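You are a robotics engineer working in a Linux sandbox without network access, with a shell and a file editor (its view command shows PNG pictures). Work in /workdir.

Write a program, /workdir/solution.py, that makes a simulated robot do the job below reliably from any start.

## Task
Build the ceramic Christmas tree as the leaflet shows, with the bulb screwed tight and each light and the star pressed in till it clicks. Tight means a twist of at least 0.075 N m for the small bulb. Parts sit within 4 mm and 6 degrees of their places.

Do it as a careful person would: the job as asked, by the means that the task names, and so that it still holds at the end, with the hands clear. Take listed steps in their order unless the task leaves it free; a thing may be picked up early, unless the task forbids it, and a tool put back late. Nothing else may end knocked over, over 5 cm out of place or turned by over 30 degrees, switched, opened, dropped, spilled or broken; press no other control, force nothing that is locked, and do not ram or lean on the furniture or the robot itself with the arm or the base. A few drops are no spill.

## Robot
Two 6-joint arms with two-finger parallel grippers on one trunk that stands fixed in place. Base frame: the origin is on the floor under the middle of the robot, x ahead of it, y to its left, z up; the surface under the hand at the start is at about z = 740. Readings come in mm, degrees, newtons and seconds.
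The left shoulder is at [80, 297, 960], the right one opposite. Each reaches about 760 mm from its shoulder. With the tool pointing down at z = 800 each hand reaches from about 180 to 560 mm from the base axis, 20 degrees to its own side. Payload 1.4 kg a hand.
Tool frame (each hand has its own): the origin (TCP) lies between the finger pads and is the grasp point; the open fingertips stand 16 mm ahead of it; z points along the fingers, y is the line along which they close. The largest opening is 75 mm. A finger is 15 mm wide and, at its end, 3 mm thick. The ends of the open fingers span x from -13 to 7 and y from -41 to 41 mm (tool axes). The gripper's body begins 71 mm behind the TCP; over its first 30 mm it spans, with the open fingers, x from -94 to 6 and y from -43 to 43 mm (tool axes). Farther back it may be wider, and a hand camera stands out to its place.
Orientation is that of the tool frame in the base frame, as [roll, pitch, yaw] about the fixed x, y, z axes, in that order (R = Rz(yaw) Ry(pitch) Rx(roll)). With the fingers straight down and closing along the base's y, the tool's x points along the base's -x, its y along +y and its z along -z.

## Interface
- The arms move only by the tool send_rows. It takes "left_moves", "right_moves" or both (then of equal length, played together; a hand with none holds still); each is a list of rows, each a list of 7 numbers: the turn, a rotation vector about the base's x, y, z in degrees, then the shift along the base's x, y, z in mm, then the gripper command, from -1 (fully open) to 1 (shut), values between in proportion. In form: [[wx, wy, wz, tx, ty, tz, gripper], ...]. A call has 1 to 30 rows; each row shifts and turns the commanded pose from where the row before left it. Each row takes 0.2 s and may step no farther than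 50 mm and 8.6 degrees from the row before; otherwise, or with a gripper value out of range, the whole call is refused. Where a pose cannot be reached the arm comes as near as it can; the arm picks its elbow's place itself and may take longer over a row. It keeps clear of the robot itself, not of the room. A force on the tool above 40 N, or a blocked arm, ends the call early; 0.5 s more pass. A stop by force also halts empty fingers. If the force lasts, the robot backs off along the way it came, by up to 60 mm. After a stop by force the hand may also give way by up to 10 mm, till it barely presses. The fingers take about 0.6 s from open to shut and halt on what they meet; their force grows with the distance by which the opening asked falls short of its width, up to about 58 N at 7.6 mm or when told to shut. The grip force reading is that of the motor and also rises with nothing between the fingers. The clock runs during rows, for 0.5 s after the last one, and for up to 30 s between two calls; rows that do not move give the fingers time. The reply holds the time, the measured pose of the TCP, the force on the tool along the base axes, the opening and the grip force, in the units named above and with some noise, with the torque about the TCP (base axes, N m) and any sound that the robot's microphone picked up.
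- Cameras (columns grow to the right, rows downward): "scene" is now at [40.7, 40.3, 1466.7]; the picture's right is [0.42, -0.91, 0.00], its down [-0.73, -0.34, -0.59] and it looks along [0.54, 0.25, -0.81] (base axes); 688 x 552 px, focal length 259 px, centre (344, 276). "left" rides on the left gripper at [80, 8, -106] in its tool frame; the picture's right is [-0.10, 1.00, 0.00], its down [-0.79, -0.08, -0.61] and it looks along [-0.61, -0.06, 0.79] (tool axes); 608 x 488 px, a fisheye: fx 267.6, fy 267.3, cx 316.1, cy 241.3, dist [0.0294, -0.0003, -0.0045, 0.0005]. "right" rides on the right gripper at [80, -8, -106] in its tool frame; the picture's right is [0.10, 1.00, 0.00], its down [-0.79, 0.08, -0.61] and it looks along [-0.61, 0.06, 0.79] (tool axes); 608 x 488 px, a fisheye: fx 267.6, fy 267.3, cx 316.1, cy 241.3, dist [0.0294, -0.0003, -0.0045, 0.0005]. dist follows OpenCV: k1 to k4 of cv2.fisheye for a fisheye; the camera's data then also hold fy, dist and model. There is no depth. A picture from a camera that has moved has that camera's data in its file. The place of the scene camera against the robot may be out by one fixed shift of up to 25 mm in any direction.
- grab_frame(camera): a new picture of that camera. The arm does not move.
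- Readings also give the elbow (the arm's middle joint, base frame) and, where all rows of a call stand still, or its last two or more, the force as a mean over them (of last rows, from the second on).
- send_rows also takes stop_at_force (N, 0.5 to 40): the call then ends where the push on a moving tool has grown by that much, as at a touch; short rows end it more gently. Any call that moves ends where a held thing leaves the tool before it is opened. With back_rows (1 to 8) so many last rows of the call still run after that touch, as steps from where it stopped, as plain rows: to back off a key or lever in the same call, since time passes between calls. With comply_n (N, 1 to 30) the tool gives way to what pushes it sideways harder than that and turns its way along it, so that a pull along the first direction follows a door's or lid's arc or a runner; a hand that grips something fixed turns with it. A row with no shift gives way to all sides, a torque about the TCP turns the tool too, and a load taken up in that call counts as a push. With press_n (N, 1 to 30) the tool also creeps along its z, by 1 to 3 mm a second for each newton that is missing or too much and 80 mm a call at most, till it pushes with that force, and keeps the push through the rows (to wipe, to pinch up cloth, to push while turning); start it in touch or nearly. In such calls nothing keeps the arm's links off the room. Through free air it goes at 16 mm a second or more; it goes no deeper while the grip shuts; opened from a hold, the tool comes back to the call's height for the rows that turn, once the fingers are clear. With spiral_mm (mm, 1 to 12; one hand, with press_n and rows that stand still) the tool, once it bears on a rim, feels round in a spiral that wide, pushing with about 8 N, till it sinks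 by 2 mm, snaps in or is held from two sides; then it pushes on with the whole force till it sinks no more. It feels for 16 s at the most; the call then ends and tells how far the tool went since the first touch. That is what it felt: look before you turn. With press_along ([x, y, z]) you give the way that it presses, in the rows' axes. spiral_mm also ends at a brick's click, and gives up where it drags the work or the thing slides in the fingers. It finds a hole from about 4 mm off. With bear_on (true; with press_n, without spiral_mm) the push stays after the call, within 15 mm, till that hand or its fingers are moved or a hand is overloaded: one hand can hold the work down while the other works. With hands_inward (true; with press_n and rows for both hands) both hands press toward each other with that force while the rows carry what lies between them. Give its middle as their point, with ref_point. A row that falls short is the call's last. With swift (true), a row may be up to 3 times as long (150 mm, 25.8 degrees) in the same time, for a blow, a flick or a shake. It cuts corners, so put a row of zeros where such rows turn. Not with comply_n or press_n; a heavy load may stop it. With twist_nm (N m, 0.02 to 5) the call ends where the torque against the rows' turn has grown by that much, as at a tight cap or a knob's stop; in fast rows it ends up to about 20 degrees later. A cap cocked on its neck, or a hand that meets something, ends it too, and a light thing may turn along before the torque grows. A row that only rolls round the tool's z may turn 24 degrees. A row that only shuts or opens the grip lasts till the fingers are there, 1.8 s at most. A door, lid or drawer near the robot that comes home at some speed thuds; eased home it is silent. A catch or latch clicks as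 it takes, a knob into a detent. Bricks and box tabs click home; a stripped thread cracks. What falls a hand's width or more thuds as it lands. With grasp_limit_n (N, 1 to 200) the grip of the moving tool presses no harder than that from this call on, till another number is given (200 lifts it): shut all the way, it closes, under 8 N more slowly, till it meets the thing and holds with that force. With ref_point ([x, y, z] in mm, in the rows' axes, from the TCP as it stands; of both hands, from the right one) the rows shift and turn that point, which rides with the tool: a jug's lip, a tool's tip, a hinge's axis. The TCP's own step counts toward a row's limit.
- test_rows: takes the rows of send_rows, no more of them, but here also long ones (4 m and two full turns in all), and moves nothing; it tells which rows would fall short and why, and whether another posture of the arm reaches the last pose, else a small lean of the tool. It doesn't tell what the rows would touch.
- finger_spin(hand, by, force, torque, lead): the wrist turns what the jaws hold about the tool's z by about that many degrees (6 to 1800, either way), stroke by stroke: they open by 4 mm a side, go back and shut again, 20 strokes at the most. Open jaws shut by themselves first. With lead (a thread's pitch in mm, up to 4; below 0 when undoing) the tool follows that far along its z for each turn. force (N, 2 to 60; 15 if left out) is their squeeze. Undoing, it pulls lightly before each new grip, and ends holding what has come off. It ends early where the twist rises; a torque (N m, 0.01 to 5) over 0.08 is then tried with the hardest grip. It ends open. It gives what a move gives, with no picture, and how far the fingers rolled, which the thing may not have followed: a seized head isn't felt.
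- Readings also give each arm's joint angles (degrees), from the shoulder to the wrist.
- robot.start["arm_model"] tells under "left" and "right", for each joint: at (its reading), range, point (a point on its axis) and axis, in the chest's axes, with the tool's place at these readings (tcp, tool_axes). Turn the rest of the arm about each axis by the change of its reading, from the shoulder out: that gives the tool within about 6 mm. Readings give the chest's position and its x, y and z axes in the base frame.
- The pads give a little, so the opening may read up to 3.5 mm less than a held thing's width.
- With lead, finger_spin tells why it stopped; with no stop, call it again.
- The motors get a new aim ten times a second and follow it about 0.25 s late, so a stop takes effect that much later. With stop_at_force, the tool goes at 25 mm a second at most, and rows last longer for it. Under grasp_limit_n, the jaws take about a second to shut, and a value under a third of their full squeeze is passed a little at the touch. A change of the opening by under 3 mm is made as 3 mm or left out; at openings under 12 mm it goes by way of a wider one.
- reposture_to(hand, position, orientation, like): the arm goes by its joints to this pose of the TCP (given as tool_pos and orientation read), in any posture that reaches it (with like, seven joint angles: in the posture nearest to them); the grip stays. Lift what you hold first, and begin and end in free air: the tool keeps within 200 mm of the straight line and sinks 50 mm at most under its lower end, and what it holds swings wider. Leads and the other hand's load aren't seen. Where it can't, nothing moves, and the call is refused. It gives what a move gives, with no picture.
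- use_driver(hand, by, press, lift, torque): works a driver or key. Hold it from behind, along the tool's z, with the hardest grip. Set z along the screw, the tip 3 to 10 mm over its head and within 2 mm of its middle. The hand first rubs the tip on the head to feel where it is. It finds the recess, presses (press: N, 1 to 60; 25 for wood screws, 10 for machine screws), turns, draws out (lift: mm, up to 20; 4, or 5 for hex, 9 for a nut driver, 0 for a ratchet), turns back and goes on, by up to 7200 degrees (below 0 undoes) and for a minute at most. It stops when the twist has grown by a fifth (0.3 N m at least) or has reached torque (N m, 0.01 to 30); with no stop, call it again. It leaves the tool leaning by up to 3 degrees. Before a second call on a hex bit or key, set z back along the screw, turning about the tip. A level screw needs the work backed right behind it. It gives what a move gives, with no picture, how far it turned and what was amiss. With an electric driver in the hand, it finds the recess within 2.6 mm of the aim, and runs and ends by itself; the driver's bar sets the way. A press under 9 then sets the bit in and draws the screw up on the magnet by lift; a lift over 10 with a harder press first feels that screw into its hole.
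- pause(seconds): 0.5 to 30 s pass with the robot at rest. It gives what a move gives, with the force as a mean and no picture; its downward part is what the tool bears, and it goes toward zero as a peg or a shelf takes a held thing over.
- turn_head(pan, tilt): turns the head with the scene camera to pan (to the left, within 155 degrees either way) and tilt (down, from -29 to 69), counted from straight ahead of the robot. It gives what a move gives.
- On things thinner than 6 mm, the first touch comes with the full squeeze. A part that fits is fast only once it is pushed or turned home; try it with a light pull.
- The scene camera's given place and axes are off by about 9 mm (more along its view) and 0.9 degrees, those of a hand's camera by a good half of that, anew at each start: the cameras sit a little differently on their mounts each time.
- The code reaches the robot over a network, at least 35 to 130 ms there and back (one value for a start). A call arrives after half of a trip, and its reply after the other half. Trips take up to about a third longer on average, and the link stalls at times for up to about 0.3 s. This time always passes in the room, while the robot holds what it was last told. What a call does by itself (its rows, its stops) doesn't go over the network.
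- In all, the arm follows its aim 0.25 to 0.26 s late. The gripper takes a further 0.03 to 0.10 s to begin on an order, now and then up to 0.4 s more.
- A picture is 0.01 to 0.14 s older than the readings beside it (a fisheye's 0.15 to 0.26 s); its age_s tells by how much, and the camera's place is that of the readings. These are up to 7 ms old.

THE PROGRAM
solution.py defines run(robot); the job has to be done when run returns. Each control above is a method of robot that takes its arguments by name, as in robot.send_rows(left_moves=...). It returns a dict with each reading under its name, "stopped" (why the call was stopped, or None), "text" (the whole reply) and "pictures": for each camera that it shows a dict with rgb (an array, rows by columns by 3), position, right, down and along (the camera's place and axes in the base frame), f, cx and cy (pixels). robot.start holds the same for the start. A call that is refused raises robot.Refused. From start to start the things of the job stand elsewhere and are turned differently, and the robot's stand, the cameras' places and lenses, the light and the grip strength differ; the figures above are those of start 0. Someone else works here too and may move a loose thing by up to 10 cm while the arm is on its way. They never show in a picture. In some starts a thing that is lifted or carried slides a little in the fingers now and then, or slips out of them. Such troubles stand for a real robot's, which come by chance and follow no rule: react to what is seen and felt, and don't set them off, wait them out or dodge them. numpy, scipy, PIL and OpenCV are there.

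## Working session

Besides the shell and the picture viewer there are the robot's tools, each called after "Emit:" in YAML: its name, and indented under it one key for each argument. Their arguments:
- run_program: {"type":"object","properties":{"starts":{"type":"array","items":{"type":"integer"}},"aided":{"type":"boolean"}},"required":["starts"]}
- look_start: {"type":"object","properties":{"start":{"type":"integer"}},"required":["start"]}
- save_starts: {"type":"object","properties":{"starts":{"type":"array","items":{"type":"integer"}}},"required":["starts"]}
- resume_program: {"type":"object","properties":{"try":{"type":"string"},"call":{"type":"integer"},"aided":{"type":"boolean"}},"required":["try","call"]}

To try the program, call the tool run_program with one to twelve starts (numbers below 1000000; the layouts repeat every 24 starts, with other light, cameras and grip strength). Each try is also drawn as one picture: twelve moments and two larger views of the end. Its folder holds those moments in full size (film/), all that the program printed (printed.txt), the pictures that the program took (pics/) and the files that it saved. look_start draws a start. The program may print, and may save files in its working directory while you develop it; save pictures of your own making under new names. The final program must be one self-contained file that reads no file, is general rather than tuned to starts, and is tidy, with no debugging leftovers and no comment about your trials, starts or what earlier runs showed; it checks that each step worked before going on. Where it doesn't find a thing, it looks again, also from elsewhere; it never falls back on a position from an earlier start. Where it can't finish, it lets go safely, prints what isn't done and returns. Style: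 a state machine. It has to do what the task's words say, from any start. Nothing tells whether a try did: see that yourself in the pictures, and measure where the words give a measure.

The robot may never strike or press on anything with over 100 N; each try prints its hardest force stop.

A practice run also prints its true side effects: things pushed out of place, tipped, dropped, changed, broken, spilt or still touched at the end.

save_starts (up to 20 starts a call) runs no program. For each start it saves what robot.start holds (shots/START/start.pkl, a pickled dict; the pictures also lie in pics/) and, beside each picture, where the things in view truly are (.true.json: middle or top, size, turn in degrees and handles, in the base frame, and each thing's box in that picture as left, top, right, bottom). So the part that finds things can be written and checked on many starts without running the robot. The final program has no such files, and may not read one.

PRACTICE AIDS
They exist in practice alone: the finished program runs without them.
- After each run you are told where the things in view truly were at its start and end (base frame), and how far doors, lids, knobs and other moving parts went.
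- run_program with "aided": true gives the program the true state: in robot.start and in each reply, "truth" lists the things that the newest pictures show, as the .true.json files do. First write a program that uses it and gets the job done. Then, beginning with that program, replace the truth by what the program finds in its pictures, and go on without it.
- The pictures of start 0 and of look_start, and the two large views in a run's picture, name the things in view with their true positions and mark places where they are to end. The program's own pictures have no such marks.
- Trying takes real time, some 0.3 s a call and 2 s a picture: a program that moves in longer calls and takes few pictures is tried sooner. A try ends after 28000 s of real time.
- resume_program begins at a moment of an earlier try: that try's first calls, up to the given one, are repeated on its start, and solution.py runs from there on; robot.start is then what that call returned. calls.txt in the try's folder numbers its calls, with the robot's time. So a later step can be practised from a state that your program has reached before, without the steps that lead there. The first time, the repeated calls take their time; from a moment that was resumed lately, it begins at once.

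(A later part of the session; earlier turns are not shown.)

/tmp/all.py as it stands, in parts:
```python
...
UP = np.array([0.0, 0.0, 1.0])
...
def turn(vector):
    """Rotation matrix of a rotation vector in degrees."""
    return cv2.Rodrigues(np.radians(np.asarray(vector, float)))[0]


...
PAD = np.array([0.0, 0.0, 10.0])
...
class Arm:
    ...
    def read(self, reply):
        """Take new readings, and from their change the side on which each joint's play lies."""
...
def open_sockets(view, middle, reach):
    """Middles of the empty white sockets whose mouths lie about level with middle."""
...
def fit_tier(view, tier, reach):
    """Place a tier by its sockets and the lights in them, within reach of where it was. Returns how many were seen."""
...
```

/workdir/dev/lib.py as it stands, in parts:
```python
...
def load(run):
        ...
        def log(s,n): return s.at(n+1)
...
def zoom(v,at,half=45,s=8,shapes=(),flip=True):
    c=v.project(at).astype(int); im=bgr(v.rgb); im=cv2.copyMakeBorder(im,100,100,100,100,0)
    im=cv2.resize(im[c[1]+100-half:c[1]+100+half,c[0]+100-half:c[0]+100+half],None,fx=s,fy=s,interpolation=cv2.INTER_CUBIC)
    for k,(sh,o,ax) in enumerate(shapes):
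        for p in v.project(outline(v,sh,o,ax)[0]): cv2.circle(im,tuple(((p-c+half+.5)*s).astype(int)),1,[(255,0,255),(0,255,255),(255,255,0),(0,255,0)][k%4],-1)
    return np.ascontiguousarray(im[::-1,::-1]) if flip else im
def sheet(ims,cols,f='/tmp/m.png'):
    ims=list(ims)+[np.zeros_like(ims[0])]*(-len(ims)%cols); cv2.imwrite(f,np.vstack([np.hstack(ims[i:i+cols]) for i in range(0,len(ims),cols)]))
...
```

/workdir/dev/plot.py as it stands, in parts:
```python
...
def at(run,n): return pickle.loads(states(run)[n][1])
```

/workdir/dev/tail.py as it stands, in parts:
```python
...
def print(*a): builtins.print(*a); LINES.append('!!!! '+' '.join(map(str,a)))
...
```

```bash
cd /workdir/dev; python3 slips.py 045 046 2>&1 | cut -c1-220 | tail -40; sed -n '738,749p;774,812p' ../runs/046_start180/log.txt | cut -c1-200; sed -n '212,222p' ../runs/046_start173/log.txt | cut -c1-220; grep -n 'again red' ../runs/046_start173/log.txt | tail -2
```

```text
145 504 light: r red li gap 0.0 calls since lift 0 from [395. -19. 764.] at [397. -18. 808.] found [397. -13. 764.] 5 tree [454. 207.]
145 740 light: r yellow gap 0.0 calls since lift 2 from [407. -87. 747.] at [ 463. -129.  909.] found [543. -21. 764.] 134 tree [453. 208.]
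145 779 light: r yellow gap 0.0 calls since lift 2 from [ 382. -224.  746.] at [ 476. -124.  905.] found [489. -42. 764.] 83 tree [452. 207.]
146 234 stack: l large  gap 0.0 calls since lift 0 from [575. 468. 738.] at [580. 469. 785.] found tree [489. 190.]
146 575 stack: l middle gap 0.0 calls since lift 1 from [380. 621. 737.] at [466. 498. 825.] found tree [469. 191.]
146 704 light: r yellow gap 0.0 calls since lift 12 from [ 457. -111.  764.] at [ 513. -144.  905.] found [ 616. -152.  746.] 103 tree [467. 188.]
146 798 light: r yellow gap 0.0 calls since lift 1 from [401. -75. 764.] at [392.  14. 813.] found [418.  -4. 764.] 31 tree [473. 187.]
146 1223 recover: r star gap 0.0 calls since lift 1 from [526.  37. 747.] at [403. -18. 833.] found tree [472. 191.]
158 559 light: r yellow gap 0.0 calls since lift 3 from [394. -75. 764.] at [ 420. -316.  941.] found [ 579. -312.  746.] 159 tree [440. 226.]
173 88 clear: l yellow gap 0.0 calls since lift 1 from [562. 124. 746.] at [333.   5. 810.] found [338.  11. 764.] 8 tree [441. 199.]
173 367 light: r red li gap 0.0 calls since lift 26 from [ 395. -113.  764.] at [391. 125. 779.] found [439. 113. 746.] [447.  61. 746.] 50 85 tree [450. 201.]
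175 473 stack: l middle gap 0.0 calls since lift 0 from [344. 675. 738.] at [347. 676. 784.] found tree [456. 157.]
175 892 light: r blue l gap 0.0 calls since lift 3 from [ 350. -128.  764.] at [ 461. -202.  941.] found [ 448. -249.  746.] 49 tree [458. 155.]
178 323 light: r red li gap 0.0 calls since lift 1 from [ 334. -131.  764.] at [327.  26. 799.] found [343.  18. 764.] 18 tree [397. 198.]
178 476 light: r red li gap 0.0 calls since lift 1 from [333. -80. 764.] at [328. -71. 848.] found [351. -90. 764.] 30 tree [397. 198.]
178 597 light: r yellow gap 0.0 calls since lift 1 from [ 212. -107.  746.] at [261. -68. 849.] found [ 236. -184.  746.] 118 tree [397. 197.]
178 660 light: r yellow gap 0.0 calls since lift 14 from [ 345. -123.  764.] at [ 474. -133.  909.] found [ 604. -149.  746.] [736. 151. 746.] 131 387 tree [397. 197.]
178 760 light: r yellow gap 0.0 calls since lift 3 from [339. -80. 764.] at [ 440. -202.  919.] found [ 645. -137.  746.] 215 tree [397. 197.]
179 582 light: r yellow gap 0.0 calls since lift 6 from [ 350. -248.  746.] at [ 259. -438.  975.] found tree [415. 125.]
184 696 nothing held !!!! recover: the right arm was stopped: stopped in row 7 (l
186 614 nothing held !!!! light: the left arm was stopped: stopped in row 1 (left
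189 763 light: r yellow gap 0.0 calls since lift 1 from [ 422. -372.  746.] at [ 422. -335.  794.] found [ 459. -381.  746.] 59 tree [471. 112.]
189 1011 light: r blue l gap 0.0 calls since lift 13 from [403. -37. 764.] at [ 496. -155.  930.] found [ 788. -124.  746.] 294 tree [473. 110.]
1070   descend l at [489.3 176.4 901.4] err [-0.6  1.4  0.5] F [ 1.3 -1.   0.7]
1071   jaws l 0 -> 32.9 (52 N) F [-1.5  0.   2.6]
1073   jaws l 75 -> 74.4 (0 N) F [-1.6 -0.1  0.7]
1074 == choose t 1945.5 real 4486
1074 == stack t 1945.5 real 4486
1075   jaws l 75 -> 74.4 (0 N) F [ 0.7 -0.6 -0.8]
1077   again middle tier True [494.6 173.6 894.3] d [ 1.8 -0.3  1.9] yaw -60.1 0.1 [([501.0, 158.0, 866.0], -62.0, 0, [833.0, 899.0])]
1077  take small tier [613.5 653.7 811.4] left 33 50 75
1079   again small tier 0 [613.5 653.7 811.4] d [0. 0. 0.] yaw 31.3 0.0 [([627.0, 640.0, 781.0], 30.0, 0, [740.0, 822.0])]
!!!! stack: the small tier is not where it was
1079 == recover t None real 4499
1080   jaws r 75 -> 75.1 (0 N) F [0.  0.5 0.2]
1149 == recover t None real 4660
1150   jaws r 75 -> 75.1 (0 N) F [0.5 0.1 0.1]
1152   jaws l 75 -> 74.4 (0 N) F [-0.5 -0.8 -0.6]
1155   reset r [-0.1 -0.1  0.1 -0.6 -0.4 -0.6]
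1157   reset l [ 0.3  0.1 -0.1  0.4  0.9  0.7]
1157 == survey t 2080.5 real 4670
1179 == choose t 2116.3 real 4716
1179 == stack t 2116.3 real 4716
1179 == draw t 2116.3 real 4716
1181   again small tier True [614.3 656.  810.7] d [-0.3 -0.4  1.4] yaw 31.3 0.2 [([627.0, 640.0, 781.0], 30.0, 0, [740.0, 822.0])]
1181  take small tier [614.3 656.  810.7] left 33 55 75
1183   descend l at [607.4 651.6 818.5] err [-1.4  0.1 -0.6] F [ 1.  -0.5 -0.1]
1184   jaws l 0 -> 17.0 (52 N) F [-0.3  0.1  1. ]
1185   lift l gap 17.0 F [ 1.8  1.1 -1.3]
1187   descend l at [498.3 581.4 840.2] err [-0.2  0.8  1.8] F [-0.4 -1.2 -0.4]
1188   descend l at [498.3 581.4 822.2] err [0.6 0.8 1.4] F [-0.2  0.4 -0.7]
1189   drive l [0. 0. 0.] 1 at [502.2 584.5 813.9] F [-0.1  1.  -0.6] [([515.0, 571.0, 781.0], 30.0, 1, [740.0, 823.0])]
1190   drive l [0. 0. 0.] 3 at [501.1 584.5 813.2] F [ 1.6 -0.5  2.6] [([515.0, 571.0, 781.0], 30.0, 1, [740.0, 823.0])]
1191   drive l [0. 0. 0.] 0 at [501.7 584.8 814.1] F [-0.8 -1.2  0.1] [([515.0, 571.0, 781.0], 30.0, 1, [740.0, 823.0])]
1191   stand [504.9 585.8 740. ] high -2.4
1192   jaws l 75 -> 74.7 (0 N) F [-0.5  0.5  0.2]
1193 == stack t 2142.9 real 4746
1194   jaws l 75 -> 74.7 (0 N) F [ 0.2 -0.4 -0.8]
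1196   again middle tier True [494.3 172.3 892.8] d [ 0.8 -0.5  0.1] yaw -60.2 0.2 [([501.0, 158.0, 866.0], -62.0, 0, [833.0, 899.0])]
1196  take small tier [504.9 585.8 815. ] left 33 20 75
1198   again small tier True [501.  584.6 809.1] d [-4.  -1.2 -5.9] yaw 31.1 -0.1 [([514.0, 571.0, 781.0], 30.0, 0, [740.0, 822.0])]
1199   descend l at [498.1 582.7 818.5] err [ 0.4 -1.4 -2.1] F [-2.5 -0.9  1. ]
1200   jaws l 0 -> 20.0 (52 N) F [0.  0.2 2.1]
1201   lift l gap 19.6 F [-0.2  0.2 -1.2]
1204   descend l at [492.2 173.1 983.1] err [ 0.3 -0.2  0.8] F [ 3.2 -1.5 -0.1]
1205   descend l at [492.2 173.1 965.1] err [-3.9  1.1  9.4] F [-2.4  1.1 15.7]
1206   drive l [0. 0. 0.] 1 at [491.2 173.2 967.4] F [ 0.  -0.1  0.5] [([491.0, 163.0, 940.0], -25.0, 1, [898.0, 982.0])]
1207   drive l [0. 0. 0.] 3 at [490.1 173.8 967. ] F [ 1.4 -1.2  5.4] [([490.0, 163.0, 940.0], -25.0, 2, [897.0, 983.0])]
1208   drive l [0. 0. 0.] 0 at [490.6 173.2 968.5] F [-0.2  0.  -0.9] [([491.0, 163.0, 941.0], -25.0, 2, [897.0, 984.0])]
1208   stand [494.3 172.3 882.8] high 12.8
!!!! stack: the small tier does not go down on its seat
1208 == recover t 2175.1 real 4799
1209   jaws r 75 -> 75.1 (0 N) F [-0.4  0.2 -0.2]
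1211   lift l gap 19.2 F [-2.7  0.8 -2.1]
 357   offset miss [ 4.2  0.4 -3.7] mouth [395.9 133.1 796.7]  w [-1.1  0.8 -0.1] 0.89 | d [0.1 0.  0. ] 1.00 | r [-0.  -0.  -0.1] 1.00 | r [-0.5 -0.3  0.3] 0.83
 358   descend r at [387.4 121.2 830.6] err [-0.1 -0.   1.5] F [ 0.1 -0.5  0.5]
 360   offset miss [-2.3  1.2 -4.7] mouth [395.8 133.5 797.6]  w [-0.1  0.4  0.9] 0.90 | d [ 0. -0.  0.] 1.00 | r [0. 0. 0.] 0.98 | r [-0.4 -0.5  0.4] 0.80
 361   descend r at [385.6 120.1 830.1] err [ 0.4 -0.3 -1.3] F [-1.4 -1.1  1.4]
 363   offset miss [-1.   0.8 -1.3] mouth [395.9 133.4 797.7]  w [ 0.1 -0.1  0.1] 0.86 | d [-0.1 -0.6  0.7] 0.87 | r [-0.   0.   0.1] 1.00 | r [-0.   0.1 -0.1] 0.83
 364   descend r at [384.5 119.4 831.7] err [ 1.7 -0.4  0.9] F [-0.1 -0.4  1.5]
 366   offset miss [ 0.2  0.7 -5.5] mouth [396.6 132.9 797.5]  w [ 0.7 -0.5 -0.1] 0.88 | d [ 0.2  0.6 -0.7] 1.00 | r [ 0.  -0.  -0.1] 1.00 | r [-0.5 -0.7  0.7] 0.81
 367   drive FAILED 
!!!! light: the right arm was stopped: stopped in row 10 (right hand): the held thing left the tool; the commanded pose is now the measured one
 367 == recover t 810.3 real 1415
 368   jaws r 30 -> 29.9 (0 N) F [0.6 0.6 0.3]
291: 513   again red light True [ 390.9 -145.9  764.2] d [-3.2  0.2  0. ] yaw -60.4 0.3 [([399.0, -146.0, 765.0], -150.0, 90, [758.0, 772.0])]
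316: 563   again red light True [ 389.9 -143.8  764.2] d [-3.7 -0.1  0. ] yaw -65.7 -0.1 [([398.0, -144.0, 765.0], -156.0, 90, [757.0, 773.0])]
```

View /workdir/start0/pics/000_scene.png

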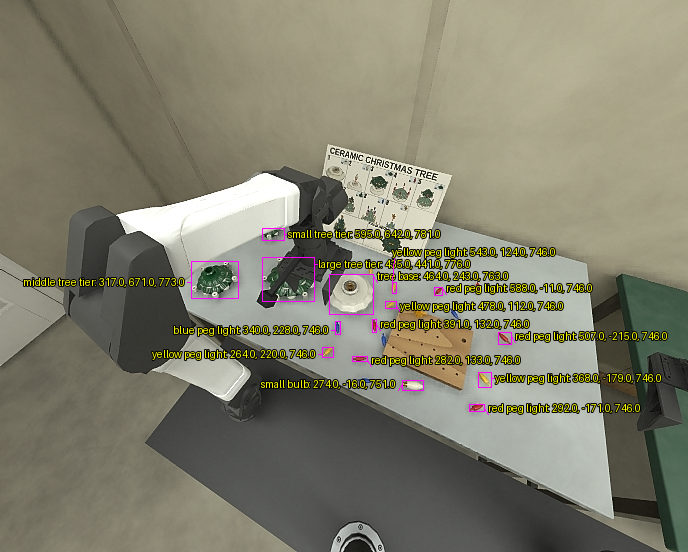

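```bash
cd /workdir/dev; cat > t.py <<'E'
from plot import *
b,V,S=load('046_start180'); b0=at('046_start180',1074); t=b0.scene.tiers[2]
ims=[]
for n in (1078,1180,1197):
    v=V.at(n+1) if n+1 in [e['n'] for e in V.entries] else V.log(n+1)
    tt=copy.copy(t); 
    if n>1190: tt.foot=np.array([504.9,585.8,740])
    print(n,open_sockets(v,tt.foot+tt.mouth*UP,80),v.at)
    ims.append(zoom(v,tt.foot+30*UP,half=100,s=2))
b,V,S=load('046_start173')
for n in [e['n'] for e in V.entries if 400<e['n']<425 and e['arm']=='left'][-2:]:
    v=V.at(n); ims.append(zoom(v,np.array([396,133,810.]),half=50,s=4)); print(n,[(t['name'],t['centre'],t['tilt']) for t in v.e['truth'] if 'red' in t['name']])
sheet(ims,3)
E
python3 t.py
```

```text
1078 [[635.41 616.87 757.82]
 [587.11 695.72 757.82]] [502.15 583.23 872.78]
1180 [[574.07 631.3  757.82]
 [636.87 615.87 757.82]
 [551.81 617.91 757.82]
 [589.06 694.67 757.82]] [437.69 543.89 871.53]
1197 [[459.74 559.63 761.4 ]
 [521.16 544.31 761.4 ]
 [474.79 621.   761.4 ]] [412.41 528.54 937.84]
402 [('red peg light', [307.0, 187.0, 746.0], 90), ('red peg light', [428.0, 283.0, 808.0], 0), ('red peg light', [373.0, 215.0, 808.0], 0), ('red peg light', [542.0, -142.0, 746.0], 90), ('red peg light', [409.0, 135.0, 815.0], 13), ('red peg light', [245.0, 58.0, 746.0], 90)]
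```

View /tmp/m.png

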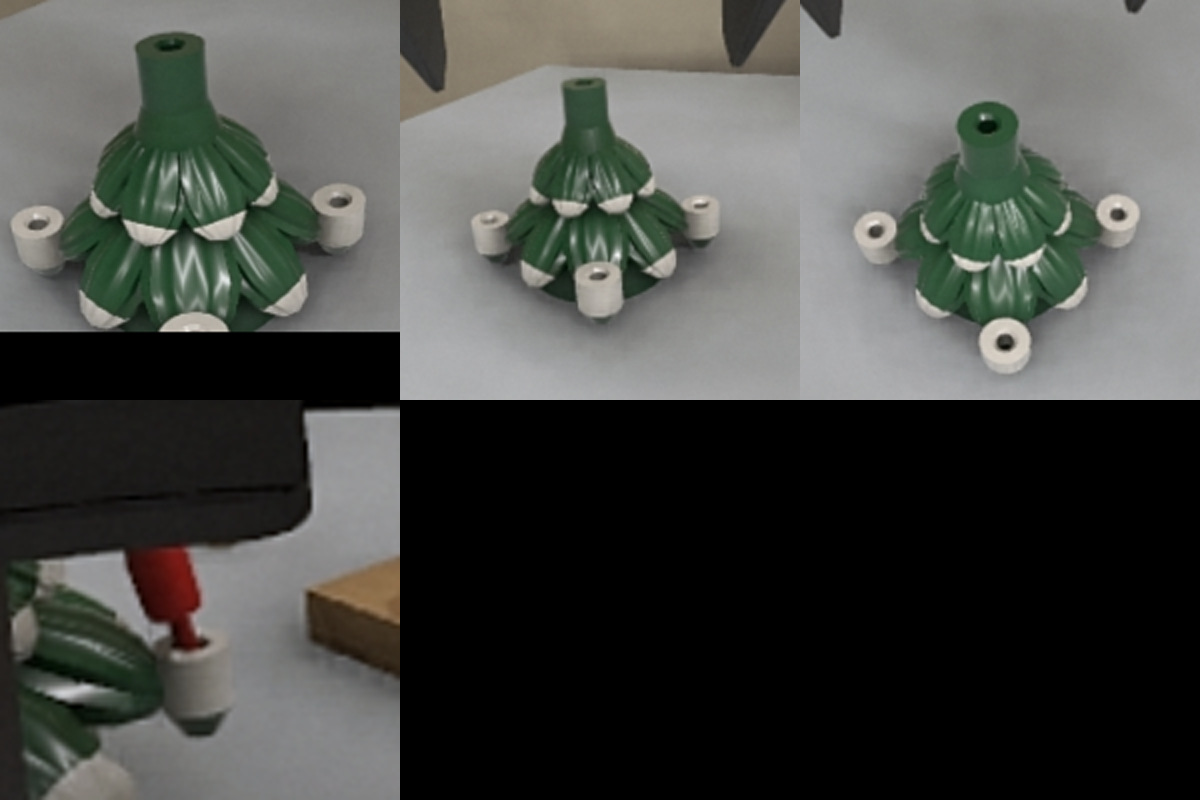

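```bash
cd /workdir/runs; grep -h ' stand ' 04[56]*/log.txt | awk '{print $NF}' | sort -n | tr '\n' ' '; echo; grep -B13 -h 'does not go down' 04[56]*/log.txt | grep -v -E 'drive l .* [01] at|TEXT' | cut -c1-190 | head -48; cd ../dev; cat > t.py <<'E'
from plot import *
import re
A=lambda s:np.array(s.split(),float)
out=collections.defaultdict(list)
for d in sorted(glob.glob('/workdir/runs/046*')):
    run=os.path.basename(d); b,V,S=load(run); ns=[e['n'] for e in V.entries]; L=open(d+'/log.txt').read().split('\n')
    for k in sorted(k for k in S if k!='end'):
        if S[k][0]!='light': continue
        bb=pickle.loads(S[k][1]); t=bb.scene.top
        if t.filled: continue
        m=next((int(l.split()[0]) for l in L if ' drive l ' in l and '] 20 at' in l and int(l.split()[0])>k),None)
        if m is None or m+2 not in ns: continue
        v=V.at(m+2); t.axes=turn([0,0,bb.station]); t.foot=v.tool_at+v.tool_axes@PAD-(t.middle-t.foot); f0=t.foot.copy()
        n=fit_tier(v,t,12); out[t.name].append([n,*((t.foot-f0)@turn([0,0,bb.station+90]))])
for k,v in out.items(): print(k); print(np.array(v).round(1).T)
E
python3 t.py
```

```text
-3.9 -3.7 -3.0 -2.9 -2.4 -2.3 -2.2 -2.2 -2.2 -1.9 -1.8 -1.4 -1.3 -1.2 -1.1 -1.1 -1.1 -1.0 -1.0 -0.9 -0.7 -0.7 -0.7 -0.4 -0.4 -0.4 -0.3 -0.1 -0.1 -0.1 -0.1 -0.0 -0.0 -0.0 -0.0 0.0 FAILED 0.1 0.1 0.2 0.2 0.2 0.3 0.4 0.4 0.4 0.4 0.5 0.6 0.7 0.7 0.8 0.8 0.8 0.8 0.9 1.0 1.0 1.0 1.1 1.2 1.2 1.5 1.9 2.1 2.7 2.9 3.7 4.1 4.3 10.5 12.8 
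 465   jaws l 75 -> 75.0 (0 N) F [ 0.6  0.9 -0.5]
 467   again large tier True [415.3 125.5 841.2] d [-0.6 -0.8  0.3] yaw -19.4 0.1 [([411.0, 135.0, 811.0], -18.0, 0, [775.0, 847.0])]
 467  take middle tier [345.6 524.3 797.6] left 38 20 75
 469   again middle tier True [344.6 527.2 797.6] d [-1.   2.9 -0.1] yaw 23.5 -0.2 [([337.0, 530.0, 773.0], -48.0, 0, [740.0, 806.0])]
 470   descend l at [341.9 525.1 807. ] err [-1.7 -0.6 -1. ] F [-0.8 -0.7  0.9]
 471   jaws l 0 -> 31.3 (59 N) F [-1.4 -0.1  6.9]
 472   lift l gap 31.3 F [ 0.5  0.  -2.7]
 474   descend l at [410.6 128.4 919.6] err [-0.7  0.1 -0.4] F [-0.7 -0.3 -2.3]
 475   descend l at [410.6 128.4 901.6] err [ 6.6 -3.7  8.2] F [-2.1  1.3 15.4]
 477   drive l [0. 0. 0.] 3 at [419.7 120.3 902.2] F [0.5 1.9 6.8] [([421.0, 122.0, 873.0], -119.0, 16, [820.0, 925.0])]
 478   stand [415.3 125.5 831.2] high 10.5
!!!! stack: the middle tier does not go down on its seat
--
1194   jaws l 75 -> 74.7 (0 N) F [ 0.2 -0.4 -0.8]
1196   again middle tier True [494.3 172.3 892.8] d [ 0.8 -0.5  0.1] yaw -60.2 0.2 [([501.0, 158.0, 866.0], -62.0, 0, [833.0, 899.0])]
1196  take small tier [504.9 585.8 815. ] left 33 20 75
1198   again small tier True [501.  584.6 809.1] d [-4.  -1.2 -5.9] yaw 31.1 -0.1 [([514.0, 571.0, 781.0], 30.0, 0, [740.0, 822.0])]
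1199   descend l at [498.1 582.7 818.5] err [ 0.4 -1.4 -2.1] F [-2.5 -0.9  1. ]
1200   jaws l 0 -> 20.0 (52 N) F [0.  0.2 2.1]
1201   lift l gap 19.6 F [-0.2  0.2 -1.2]
1204   descend l at [492.2 173.1 983.1] err [ 0.3 -0.2  0.8] F [ 3.2 -1.5 -0.1]
1205   descend l at [492.2 173.1 965.1] err [-3.9  1.1  9.4] F [-2.4  1.1 15.7]
1207   drive l [0. 0. 0.] 3 at [490.1 173.8 967. ] F [ 1.4 -1.2  5.4] [([490.0, 163.0, 940.0], -25.0, 2, [897.0, 983.0])]
1208   stand [494.3 172.3 882.8] high 12.8
!!!! stack: the small tier does not go down on its seat
large tier
[[ 4.   4.   4.   4.   4.   4.   4.   4.   4.   4.   4.   4. ]
 [-1.  -0.6  4.  -1.8 -0.6  3.7  7.4  6.6  2.3  0.7  0.7  2.7]
 [ 0.1 -0.4 -0.3  0.2  0.1 -0.3 -0.5 -0.5 -0.5 -0.1 -0.1 -0.3]
 [-0.3 -0.7 -0.3 -0.9  0.1 -0.1 -0.3 -0.6 -0.1 -0.3 -0.3 -1.1]]
middle tier
[[ 4.   4.   4.   4.   4.   4.   4.   4.   4.   4.   4. ]
 [-0.3 -0.3 -1.5 -1.6 -3.1  0.7 11.9 -0.8 -4.4 -3.  -2.5]
 [-0.  -0.  -0.4  0.  -0.1 -0.4  0.5 -0.4 -0.5 -0.7 -0.1]
 [-0.  -0.  -0.2  0.2  0.7  0.2 -1.1  0.1 -1.7  0.  -0.4]]
small tier
[[ 3.   3.   3.   3.   3.   3.   3.   3.   3. ]
 [ 1.1  0.1  0.2 -2.   0.1  0.6  1.3  0.9  0.9]
 [-0.4 -0.4  0.7  0.  -0.4 -0.8 -0.9 -0.4 -0.4]
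 [ 0.9  3.6  1.   3.3  3.3  0.3  2.6  2.5  2.5]]
```

```bash
cd /workdir/runs; for r in 175 184 186; do awk '/== star/{p=1} /== inspect/{p=0} p' 046_start$r/log.txt | grep -E 'offset|depth|drive r|snap' | sed -e 's/mouth \[[^]]*\]//' | cut -c1-165 | head -24; echo; done; cat ../dev/mock.py | head -70
```

```text
1048   offset miss [ -1.7   2.9 -15.8]   y [-1.2  0.7  1.2] 0.87 | d [ 0.8 -0.2  1.9] 0.80 | d [-1.6  2.   1.5] 0.80 | d [-0.3  0.1 -0.7] 0.80 | y [-0.2 -0.1 -0.7] 0
1051   offset miss [-0.1  3.4 -2.7]   d [-1.7  1.4  0.3] 0.72 | d [-0.3 -0.2 -0.4] 0.80 | y [-0.   0.1  0.1] 0.83 | y [1.5 1.5 0.5] 0.82
1054   offset miss [ 1.3 -0.4 -5.2]   d [-0.  -0.  -0.1] 0.83 | d [0.2 0.  0.4] 0.80 | y [ 0.1 -0.1 -0.1] 0.84 | y [1.1 1.2 0.1] 0.83
1055   drive r [  1.    0.5 -11.2] 3 at [452.  153.5 959.7] F [0.1 0.5 1. ] []
1056   depth 7.6 ['d [ 0.4 -0.   0.9] 0.76']
1057    TEXT heard: snap
1057   drive r [  1.2   0.7 -15.2] 16 at [449.7 149.5 949.1] F [ 1.1  1.1 15.1] []
1058   drive r [  1.2   0.7 -15.2] 0 at [453.7 153.9 956.8] F [ 1.3  1.2 -0.4] []

1018   offset miss [ -5.7  -1.  -16.4]   y [5.6 0.8 2.2] 0.88 | d [ 0.4 -0.1  1. ] 0.80 | d [0.4 0.1 0.9] 0.78 | d [-0.1  0.  -0.3] 0.80 | y [ 0.  -0.2 -0.7] 0.88 | 
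1021   offset miss [ 0.9  1.9 -0.7]   d [-1.6  1.7  1.3] 0.72 | d [ 0. -0.  0.] 0.78 | y [-0.  -0.  -0.1] 0.87 | y [3.5 4.1 0.2] 0.78
1024   offset miss [ 0.5  2.  -3.7]   d [-0.3  0.4  0.6] 0.77 | d [-0. -0. -0.] 0.80 | y [-0.  -0.  -0.1] 0.91 | y [3.5 4.1 0.4] 0.84
1027   offset miss [ 1.1 -0.2 -4.8]   d [ 0.1 -0.4 -0.8] 0.79 | d [ 0.  -0.   0.1] 0.80 | y [0.  0.  0.1] 0.88 | y [3.5 4.1 0.3] 0.83
1028   drive r [  0.7   0.5 -10.8] 3 at [445.6 202.4 965.4] F [-0.7 -0.2  6.3] []
1029   depth 1.8 ['d [0.3 0.1 1. ] 0.74']
1030   drive r [  0.7   0.5 -10.8] 0 at [447.1 204.9 970.5] F [-0.6  0.  -0.2] []
1033   offset miss [ 3.7 -1.2 -4.2]   d [ 1.  -0.6  0.6] 0.78 | d [ 0.7  1.  -0.1] 0.80 | y [0.  0.  0.2] 0.88 | y [2.8 3.1 0.5] 0.83
1036   offset miss [ 0.1 -1.2 -4.9]   d [ 0.3 -0.2  0.2] 0.79 | d [ 0.  -0.   0.1] 0.80 | y [-0.  -0.  -0.1] 0.91 | y [2.7 3.2 0.5] 0.85
1039   offset miss [-0.6 -0.3 -4.1]   d [-0.5  0.4 -0.1] 0.78 | d [-0.  -0.  -0.1] 0.80 | y [-0.  -0.  -0.1] 0.88 | y [3.  3.3 0.9] 0.83
1040   drive r [  0.4   0.1 -10.1] 3 at [447.1 202.5 964.8] F [0.  0.2 2. ] []
1041   depth 2.3 ['d [0.  0.  0.1] 0.74']
1042   drive r [  0.4   0.1 -10.1] 0 at [448.6 205.  968.6] F [-1.9 -2.7 -0.6] []
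1045   offset miss [-0.2  0.1 -3.6]   d [0.1 0.1 0.3] 0.78 | d [-0.  -0.1  0.2] 0.80 | y [-0.  -0.  -0.1] 0.88 | y [3.  3.1 1.2] 0.85
1048   offset miss [ 2.   0.1 -5. ]   d [ 0.6 -0.6 -0.4] 0.79 | d [-0.1 -0.1 -0.1] 0.80 | y [-0.   0.   0.1] 0.88 | y [2.7 3.  0.7] 0.83
1049   drive r [  0.2   0.5 -11. ] 3 at [446.9 201.5 965.3] F [ 0.4 -1.5  6.9] []
1050   depth 1.8 ['d [-0.1  0.2  0.5] 0.73']
1051   drive r [  0.2   0.5 -11. ] 0 at [449.8 204.8 970.1] F [-2.1 -2.  -0.4] []
1054   offset miss [ 2.4 -0.1 -4.5]   d [-0.6  0.5 -0.1] 0.79 | d [0.  0.  0.1] 0.80 | y [ 0.1 -0.   0.1] 0.89 | y [2.3 2.9 0. ] 0.83
1055   drive r [  1.4   1.6 -10.5] 3 at [447.9 202.1 965.6] F [-1.5 -3.   0.4] []
1056   depth 1.6 ['d [-0.9  0.9  0.6] 0.73']
1057   drive r [  1.4   1.6 -10.5] 0 at [449.4 204.6 969.1] F [ 0.1  0.9 -0.3] []
1060   offset miss [ 1.5  0.8 -3.5]   d [0.  0.  0.1] 0.77 | d [-0.   0.  -0.1] 0.80 | y [-0.   0.1  0.1] 0.87 | y [2.7 3.  0.8] 0.85
1061   drive r [ 0.8  2.4 -9.5] 3 at [448.3 203.  964.6] F [-1.4 -1.2  0.4] []

1021   offset miss [-1.4  0.9 -8.5]   y [7.8 0.8 0.6] 0.98 | d [ 0.2 -0.1  0.4] 0.80 | d [0.  3.2 5.6] 0.78 | d [ 0.   0.2 -0.3] 0.80 | y [ 0.2 -0.3 -0.1] 0.82 | y [
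1024   offset miss [-0.8  2.8 -5. ]   d [-2.1  1.6 -2.1] 0.78 | d [-0. -0.  0.] 0.80 | y [-0.   0.1  0.2] 0.83 | y [ 3.1  2.4 -0.1] 0.88
1027   offset miss [ 2.2  0.8 -4. ]   d [-0.2  0.1 -0.3] 0.78 | d [-0.   0.  -0.1] 0.80 | y [ 0.1 -0.1  0.1] 0.84 | y [ 3.1  2.5 -0.6] 0.87
1030   offset miss [ 1.  -0.7 -6.6]   d [ 0.5 -0.3  0.5] 0.78 | d [-0.  -0.1  0.2] 0.80 | y [-0.   0.   0.1] 0.85 | y [ 2.6  2.2 -0.6] 0.87
1031   drive r [  0.9  -0.1 -12.6] 3 at [458.4 143.1 964.4] F [1.4 0.  3.5] []
1032   depth 2.0 ['d [ 0.2 -0.2  0.1] 0.74']
1033   drive r [  0.9  -0.1 -12.6] 0 at [458.5 144.5 965. ] F [-1.  -0.6 -1.1] []
1036   offset miss [ 3.9 -0.1 -3.6]   d [ 0.1 -0.1  0. ] 0.78 | d [ 1.3  1.1 -0.2] 0.80 | y [-0.1 -0.  -0.3] 0.79 | y [1.6 1.1 0.2] 0.87
1039   offset miss [ 1.7 -0.7 -4.4]   d [-0.1  0.3  0.2] 0.78 | d [-0.1 -0.1  0. ] 0.80 | y [0.  0.  0.2] 0.86 | y [1.5 1.1 0.2] 0.85
1042   offset miss [-0.  -0.  -2.6]   d [-0.   0.1  0.1] 0.77 | d [-0.2 -0.  -0.2] 0.80 | y [-0.1 -0.1 -0.4] 0.82 | y [2.4 1.3 1.1] 0.85
1043   drive r [ 0.7  0.5 -8.6] 3 at [458.7 143.4 964. ] F [0.3 0.4 1.5] []
1044   depth 2.3 ['d [-0.9  0.7 -0.8] 0.74']
1045   drive r [ 0.7  0.5 -8.6] 0 at [461.  145.3 968.1] F [-0.8 -0.2  0.2] []
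1048   offset miss [ 0.1  0.8 -3.4]   d [-0.3  0.6  0.5] 0.77 | d [0.1 0.  0.2] 0.80 | y [0.1 0.1 0.4] 0.82 | y [2.1 1.2 0.8] 0.83
1051   offset miss [ 1.6  0.1 -4.4]   d [ 0.2 -0.2  0.1] 0.79 | d [ 0.  -0.1  0.2] 0.80 | y [-0.1  0.  -0.1] 0.85 | y [1.9 1.1 0.8] 0.85
1052   drive r [  0.1   0.1 -10.4] 3 at [457.5 143.2 965.1] F [ 0.1 -0.5  5.9] []
1053   depth 1.7 ['d [-0.3  0.1 -0.8] 0.77']
1054   drive r [  0.1   0.1 -10.4] 0 at [459.  144.5 965.1] F [ 0.2 -0.4  0. ] []
1057   offset miss [-1.1 -0.8 -6.4]   d [ 0.4 -0.9 -0.8] 0.77 | d [-1.4 -1.2  0.2] 0.80 | y [ 0.1 -0.   0.1] 0.83 | y [ 2.8  2.2 -0.3] 0.87
1060   offset miss [ 1.1 -0.4 -4.8]   d [-0.5  0.3 -0.6] 0.79 | d [0.1 0.  0.1] 0.80 | y [0. 0. 0.] 0.84 | y [ 2.9  2.3 -0.3] 0.87
1061   drive r [  0.9   0.1 -10.8] 3 at [456.  140.6 958.4] F [1.  1.4 1.6] []
1062   depth 8.9 ['d [0.2 0.  0.8] 0.77']
1063    TEXT heard: snap
1063   drive r [  1.1   0.3 -14.8] 16 at [455.3 139.2 949.2] F [ 2.6  2.2 13.8] []

# whole job against a kinematic mock: python3 mock.py LAYOUT... [flat|edge]
import lib,time,traceback
from plot import *
SC=pickle.load(open('/workdir/dev/scenes.pkl','rb')); G=lib.__dict__; M={}
def send(s,arm,aims,still,**o):
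    M['calls']+=1+len(aims)//30; M['rows']+=len(aims)+still
    o=s.other(arm); ob=o.body(o.q)
    for q in aims[::2]+aims[-1:]:
        d=between_arms(arm.body(q),ob)
        if d<M['arm'][0]: M['arm']=(round(d),M['state'],arm.name)
    if aims: arm.aim=np.array(aims[-1]); arm.q=arm.aim-arm.torques(arm.aim,arm.weight*UP)/STIFFNESS
Rig.send=send
def jaws(s,arm,gap,force=200):
    M['calls']+=1; arm.gap=gap if gap else M.pop('w',0); return arm.gap
Rig.jaws=jaws
def drive(s,arm,*a): M['calls']+=1; s.clicked=True
Rig.drive=drive; Rig.press=drive
def look(s,a): M['calls']+=1; return 1
Rig.look=look
Rig.call=lambda s,c,**k: dict(stopped='twist',text='')
_take=Hands.take
def take(s,t,g,**k): M['w']=t.width; return _take(s,t,g,**k)
Hands.take=take
_screw=Hands.screw
def screw(s,t): M['w']=21; return _screw(s,t)
Hands.screw=screw
_rake=Hands.rake
def rake(s,p,st): _rake(s,p,st); p.foot=p.foot+st.pull/2
Hands.rake=rake
Hands.offset=lambda s,mouths,marks:(mouths[0]-s.right.where(s.right.held_at),mouths)
G['find_again']=lambda *a:True; G['sight']=lambda v,c,sh,o,*a:(o,1.0); G['open_sockets']=lambda v,m,r:[m]; G['take_stock']=lambda *a:None
def mock(n,mode=None):
    sc,L,R=copy.deepcopy(SC[n]); b=Builder.__new__(Builder); b.scene=sc; b.left,b.right=L,R; b.planner=Planner(sc,L,R)
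    b.rig=Rig.__new__(Rig); b.rig.scene=sc; b.rig.left,b.rig.right=b.rig.arms=(L,R); b.rig.clicked=False; b.hands=Hands(b.rig,sc)
    for a in (L,R): a.lag={1:np.zeros(6),-1:np.zeros(6)}; a.force=np.zeros(3); a.aim=a.q.copy()
    b.site=b.station=None; b.surveys=b.trims=0; b.troubles=[]; b.ready=b.tight=False
    M.update(calls=0,rows=0,arm=(999,)); state='choose'; t0=time.time()
    while state and len(b.troubles)<4:
        if state=='star' and mode:
            s=sc.loose('star')[0]; l=Piece.laid('star',np.array([330,100,0]) if mode=='flat' else on_board(sc.board,[30,-90,0]),37*n,TABLE if mode=='flat' else BOARD_TOP,mode=='edge'); s.foot,s.axes=l.foot,l.axes; mode=None
        M['state']=state; state=b.step(state)
    print(n,'%.0fs'%(time.time()-t0),state,M['calls'],M['rows'],M['arm'],flush=True)
if __name__=='__main__':
    for n in sys.argv[1:]:
        try: mock(int(n.split(':')[0]),(n.split(':')+[None])[1])
        except Exception: traceback.print_exc()
```

```bash
cd /workdir/dev; cat > t.py <<'E'
import sys; sys.argv=['','046']
from ins import *
for k in ('bul','red','yel','blu','sta'):
    R=[r for r in rows if r['kind'][:3]==k]
    print(k,len(R),sorted(r['depth'] for r in R if r['depth'] is not None and r['depth']<5))
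for r in rows:
    if r['kind']!='bulb' and r['depth'] is not None and r['depth']<3.2: print(r['run'],'%4d'%r['n'],r['kind'][:3],r['pitch'],'miss',r['miss'].round(1),'at',r['dr'][0][0].round(1),'F',r['dr'][0][1].round(0),'d',r['depth'],'tilt',[x[2] for x in r['dr']],'' if r['snap'] else 'NO')
E
python3 t.py
```

```text
bul 12 [3.1, 3.1, 3.1, 3.2, 3.2, 3.2, 3.2, 3.3, 3.3, 3.3, 3.4, 3.4]
red 59 [1.9, 2.0, 2.5, 2.6, 3.0, 3.4, 3.5, 3.5, 3.5, 3.6, 3.7, 3.9, 3.9, 3.9, 3.9, 4.0, 4.0, 4.1, 4.1, 4.1, 4.1, 4.1, 4.2, 4.2, 4.3, 4.3, 4.3, 4.3, 4.4, 4.4, 4.5, 4.5, 4.5, 4.6, 4.6, 4.6, 4.7, 4.8, 4.8, 4.8, 4.8, 4.9, 4.9, 4.9]
yel 43 [2.4, 2.7, 2.8, 2.9, 3.0, 3.5, 3.5, 3.5, 3.6, 3.8, 3.8, 3.9, 3.9, 3.9, 3.9, 4.0, 4.1, 4.1, 4.1, 4.1, 4.2, 4.2, 4.2, 4.3, 4.3, 4.3, 4.4, 4.4, 4.5, 4.6, 4.6, 4.6, 4.7, 4.7, 4.8, 4.8, 4.9]
blu 21 [3.2, 3.3, 4.5, 4.6, 4.8, 4.8, 4.8, 4.8, 4.8, 4.9, 4.9]
sta 12 [1.5, 1.6, 1.7, 1.8, 1.8, 2.0, 2.3, 2.3, 2.5, 2.8]
168  509 red -35 miss [ 0.5  0.5 -3.7] at [-1.1  0.4 -5.1] F [0. 0. 4.] d 1.9 tilt [4] NO
168  689 yel -35 miss [ 0.9  0.1 -2.6] at [-1.7 -0.7 -5.2] F [-3. -0.  4.] d 2.8 tilt [2, 1] 
168 1087 sta -17 miss [ 0.7 -0.1 -5.4] at [-1.9  0.  -3.5] F [1. 0. 6.] d 1.5 tilt [-1] NO
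168 1096 sta -17 miss [-0.   0.9 -4.2] at [-0.  -1.4 -6.4] F [1. 2. 2.] d 2.8 tilt [-1, -1, -1] 
173  260 red -35 miss [ 1.1 -0.4 -3.8] at [-0.5  0.2 -5.4] F [-2.  0.  5.] d 2.6 tilt [1, 1] 
175  284 red -25 miss [ 0.8  0.7 -3.7] at [-0.2 -0.1 -4.9] F [-0.  0.  4.] d 3.0 tilt [1, 1] 
175  324 red -25 miss [ 0.  -0.4 -4.2] at [ 1.   0.9 -4. ] F [ 0. -0.  5.] d 2.5 tilt [0, 1] 
175  763 yel -35 miss [ 1.7  0.2 -3.4] at [ 1.2 -0.4 -6.2] F [1. 0. 3.] d 2.9 tilt [2, 2] 
179  345 red -35 miss [ 0.9  0.5 -3.7] at [-4.3 -0.  -3.9] F [-1. -1.  4.] d 2.0 tilt [2] NO
184 1027 sta 55 miss [ 1.1 -0.2 -4.8] at [-7.7  0.2 -2.3] F [-1.  0.  6.] d 1.8 tilt [-1] NO
184 1039 sta 55 miss [-0.6 -0.3 -4.1] at [-6.9 -0.  -3.7] F [0. 0. 2.] d 2.3 tilt [-1] NO
184 1048 sta 55 miss [ 2.   0.1 -5. ] at [-7.9  0.4 -3.1] F [-1. -1.  7.] d 1.8 tilt [-1] NO
184 1054 sta 55 miss [ 2.4 -0.1 -4.5] at [-6.7 -0.8 -2.6] F [-3. -1.  0.] d 1.6 tilt [-1] NO
184 1060 sta 55 miss [ 1.5  0.8 -3.5] at [-5.9 -0.6 -3.8] F [-2.  0.  0.] d 2.5 tilt [-1, -1] 
186  576 yel -35 miss [ 0.9  0.3 -3.2] at [-1.5 -0.9 -5.6] F [-0.  0.  5.] d 3.0 tilt [1, 0] 
186 1030 sta 55 miss [ 1.  -0.7 -6.6] at [-4.5 -0.7 -3.5] F [ 1. -1.  4.] d 2.0 tilt [-1] NO
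186 1042 sta 55 miss [-0.  -0.  -2.6] at [-4.3 -0.8 -4.3] F [0. 0. 2.] d 2.3 tilt [-1] NO
186 1051 sta 55 miss [ 1.6  0.1 -4.4] at [-5.5 -0.6 -3.8] F [-0. -0.  6.] d 1.7 tilt [-1] NO
189  702 yel -35 miss [ 2.   0.2 -4.1] at [-0.6  0.5 -5.3] F [0. 0. 5.] d 2.7 tilt [1, 1] 
189  829 yel -35 miss [ 1.9  0.4 -3. ] at [-0.6 -0.5 -4.2] F [-1. -0.  4.] d 2.4 tilt [2, 2] 
```

```bash
cd /workdir/runs; sed -n '203,209p;220,229p' 046_start173/log.txt | cut -c1-200; echo; sed -n '400,412p' 046_start179/log.txt | cut -c1-200; echo; sed -n '478,496p' 046_start184/log.txt | cut -c1-200; echo; sed -n '428,442p' 046_start186/log.txt | cut -c1-200; cat ../dev/dry.py
```

```text
 342  take large tier [451.1 201.8 840.2] left 23 25 75
 343   jaws l 75 -> 75.0 (0 N) F [ 0.3  0.1 -1.6]
 345   again large tier True [453.4 201.5 840.3] d [ 2.2 -0.3  0.1] yaw -68.9 -2.2 [([460.0, 201.0, 811.0], -129.0, 0, [775.0, 847.0])]
 346   descend l at [449.5 199.8 849.4] err [ 0.6  0.6 -0.1] F [-1.2 -0.5  0.1]
 347   jaws l 0 -> 49.5 (60 N) F [-3.6  1.6  4.6]
 349   drive l [0. 0. 0.] 9 at [451.4 201.2 840.4] F [ 0.9 -1.7  4.2] [([458.0, 202.0, 811.0], 172.0, 0, [775.0, 847.0])]
 350   drive l [0. 0. 0.] 20 at [448.5 202.9 837.9] F [ 4.7 -1.7 15.5] [([458.0, 202.0, 811.0], 172.0, 0, [775.0, 847.0])]
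!!!! light: the right arm was stopped: stopped in row 10 (right hand): the held thing left the tool; the commanded pose is now the measured one
 367 == recover t 810.3 real 1415
 368   jaws r 30 -> 29.9 (0 N) F [0.6 0.6 0.3]
 370   drive l [0. 0. 0.] 0 at [456.6 199.4 842.6] F [-3.9  2.4 -4.4] [([460.0, 202.0, 811.0], 172.0, 0, [775.0, 847.0])]
 371   jaws l 75 -> 75.0 (0 N) F [-0.4 -0.8 -1. ]
 375   reset r [-0.  -0.1 -0.3  0.6  0.  -0.1]
 377   reset l [ 0.1  0.3  0.1  1.1 -0.8 -0.8]
 377 == survey t 831.6 real 1450
 399 == choose t 869.0 real 1508
 399 == light t 869.0 real 1508

 578  take middle tier [415.4 125.4 892.8] left 22 25 69.0
 581   again middle tier True [414.6 126.3 891.9] d [-0.8  0.9 -0.9] yaw -67.5 0.2 [([405.0, 131.0, 866.0], -138.0, 0, [833.0, 899.0])]
 582    TEXT heard: thud
 582   descend FAILED 
!!!! light: the left arm was stopped: stopped in row 2 (right hand): the held thing left the tool; the commanded pose is now the measured one
 582 == recover t 1183.1 real 2588
 583    TEXT heard: thud
 583   jaws r 30 -> 30.1 (0 N) F [ 0.6 -1.2 -0.3]
 585   jaws l 75 -> 75.0 (0 N) F [-0.2  0.5  0.5]
 588   reset r [-0.1 -0.3  0.2 -0.3 -0.4 -0.7]
 590   reset l [ 0.  -0.3  0.3  0.3 -0.3 -0.2]
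 590 == survey t 1195.0 real 2605
 612 == choose t 1231.5 real 2668

 689  take middle tier [450.4 209.6 892.5] left 35 25 69.0
 690   jaws l 69 -> 68.4 (0 N) F [0.9 0.9 0.7]
 692   again middle tier True [454.2 207.3 892.4] d [ 3.8 -2.3 -0.1] yaw 158.6 -2.6 [([442.0, 209.0, 866.0], -128.0, 0, [833.0, 899.0])]
 693   descend l at [450.7 204.9 901.4] err [-0.2 -0.7 -0.7] F [ 0.5 -0.3  1. ]
 694   jaws l 0 -> 50.8 (53 N) F [-1.4  1.1  3.6]
!!!! light: the middle tier is not well in the fingers
 694 == recover t 1434.2 real 3188
 695   lift r gap 10.4 F [ 0.3 -0.5 -0.6]
!!!! recover: the right arm was stopped: stopped in row 7 (left hand): the held thing left the tool; the commanded pose is now the measured one
 696 == recover t 1439.5 real 3223
 697   lift r gap 10.4 F [ 0.3  0.1 -1.1]
 699   descend r at [ 359.5 -152.5  776.6] err [5.7 0.8 0.4] F [ 0.6 -1.   4.6]
 700   jaws r 28.7 -> 28.4 (0 N) F [-0.5  0.5  2.7]
 702   jaws l 75 -> 74.8 (0 N) F [-0.2  0.5  0.4]
 705   reset r [ 0.1  0.1 -0.   0.7  0.2 -0.5]
 707   reset l [-0.2  0.   0.2  0.1 -0.6 -0.3]
 707 == survey t 1465.0 real 3304
 729 == choose t 1501.8 real 3367
 729 == light t 1501.8 real 3367

 608  take middle tier [467.  145.5 891.2] left 20 25 69.0
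 610   jaws l 69 -> 68.6 (0 N) F [-0.2  1.1  0.1]
 612   again middle tier True [465.8 144.2 890.9] d [-1.1 -1.3 -0.3] yaw -141.4 0.8 [([460.0, 152.0, 866.0], 75.0, 0, [833.0, 899.0])]
 613   descend l at [461.9 142.8 899.9] err [-0.3 -0.1 -1.2] F [0.  0.4 1.8]
 614   jaws FAILED 
!!!! light: the left arm was stopped: stopped in row 1 (left hand): the held thing left the tool; the commanded pose is now the measured one
 614 == recover t 1297.6 real 2848
 615   lift r gap 10.7 F [-1.2  0.3 -1.6]
 617   descend r at [ 365.1 -110.5  776.1] err [ 0.7 -1.6  0.5] F [-0.2 -1.   2.6]
 618   jaws r 28.7 -> 28.6 (0 N) F [1.8 0.  3.5]
 620   jaws l 75 -> 74.9 (0 N) F [ 0.5 -0.7  0.8]
 623   reset r [-0.3 -0.   0.1  0.2 -0.1 -0.8]
 625   reset l [-0.  -0.1 -0.   0.3 -0.5 -0.4]
 625 == survey t 1322.9 real 2928
 647 == choose t 1359.5 real 2992
from plot import *
import time
SC=pickle.load(open('/workdir/dev/scenes.pkl','rb'))
def g2s(t,g): return '%s%s/%d/%d/%d/%d'%(t.name[:2],g.arm.name[0].upper(),wrap(g.yaw-t.yaw,180) if isinstance(t,Piece) else g.yaw,g.pitch,g.gap,g.slide)
def dry(n,verbose=True):
    sc,L,R=copy.deepcopy(SC[n]); b=Builder.__new__(Builder); b.scene=sc; b.left,b.right=L,R; b.planner=Planner(sc,L,R); log=[]
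    b.site=b.station=None; b.surveys=b.trims=0; b.troubles=[]; b.ready=b.tight=False
    for k,v in getattr(Builder,'DEFAULTS',{}).items(): setattr(b,k,v)
    class H:
        def move(s,p,g,laid): log.append((g2s(p,g) if g.gap!=2*p.radius+17 else p.kind[:2]+g.arm.name[0].upper())+('' if b.planner.for_setting(laid,sc.obstacles(p)) else '>PARK')); p.foot,p.axes,p.shape=laid.foot,laid.axes,laid.shape
        def take(s,t,g): s.t=t; log.append(g2s(t,g)) if isinstance(t,Tier) else log.append('.')
        def lift(s,*a): pass
        def rake(s,p,st): log.append('RAKE%s%d'%(st.arm.name[0],np.linalg.norm(st.pull))); p.foot=p.foot+st.pull/2
        def stand(s,foot,yaw,rise): log.append('@(%d,%d)'%tuple((foot-s.t.foot)[:2])) if foot[2]<745 else 0; s.t.foot=np.array(foot); return 0
        def release(s,*a): pass
        def carry(s,t,g,foot,yaw): s.take(t,g); s.stand(foot,yaw,0)
    b.hands=H(); state='plan'; t0=time.time()
    def stack():
        below=sc.top; tier=next(t for t in sc.tiers if not t.stacked)
        c=b.planner.for_carrying(tier,np.r_[below.foot[:2],tier.seat],b.station+110)
        if c is None:
            d=b.planner.for_drawing(tier)
            if d: log.append('DRAW '+g2s(tier,d[0])+' %d'%apart(d[2],tier.foot)); tier.foot=d[2]; c=b.planner.for_carrying(tier,np.r_[below.foot[:2],tier.seat],b.station+110)
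        if c is None: log.append('FAIL '+tier.name)
        else: log.append(g2s(tier,c[0])+'>%d'%(c[1]-b.station-110))
        tier.foot=np.r_[below.foot[:2],tier.seat]; tier.stacked=True
    try:
        for _ in range(8):
            state=getattr(b,state)()
            if state=='choose': break
        for kind in ['bulb',None]+['red']*6+[None]+['yellow']*5+[None]+['blue']*4+['star']:
            if kind is None: stack(); continue
            try: p=b.fetch(kind); sc.pieces.remove(p)
            except Trouble as e: log.append('FAIL %s %s'%(kind,[(p.middle[:2].round(),round(p.yaw)) for p in sc.loose(kind)])); continue
            if kind in COLOURS: sc.top.filled.append(len(sc.top.filled))
    except Trouble as e: log.append('FAIL '+state+' '+str(e))
    print(n,'%.0fs'%(time.time()-t0),'station',b.station and round(b.station),' '.join(log).replace('. .','..').replace('. .','..'),flush=True)
if __name__=='__main__':
    for n in (map(int,sys.argv[1:]) if sys.argv[1:] else range(24)): dry(n)
```

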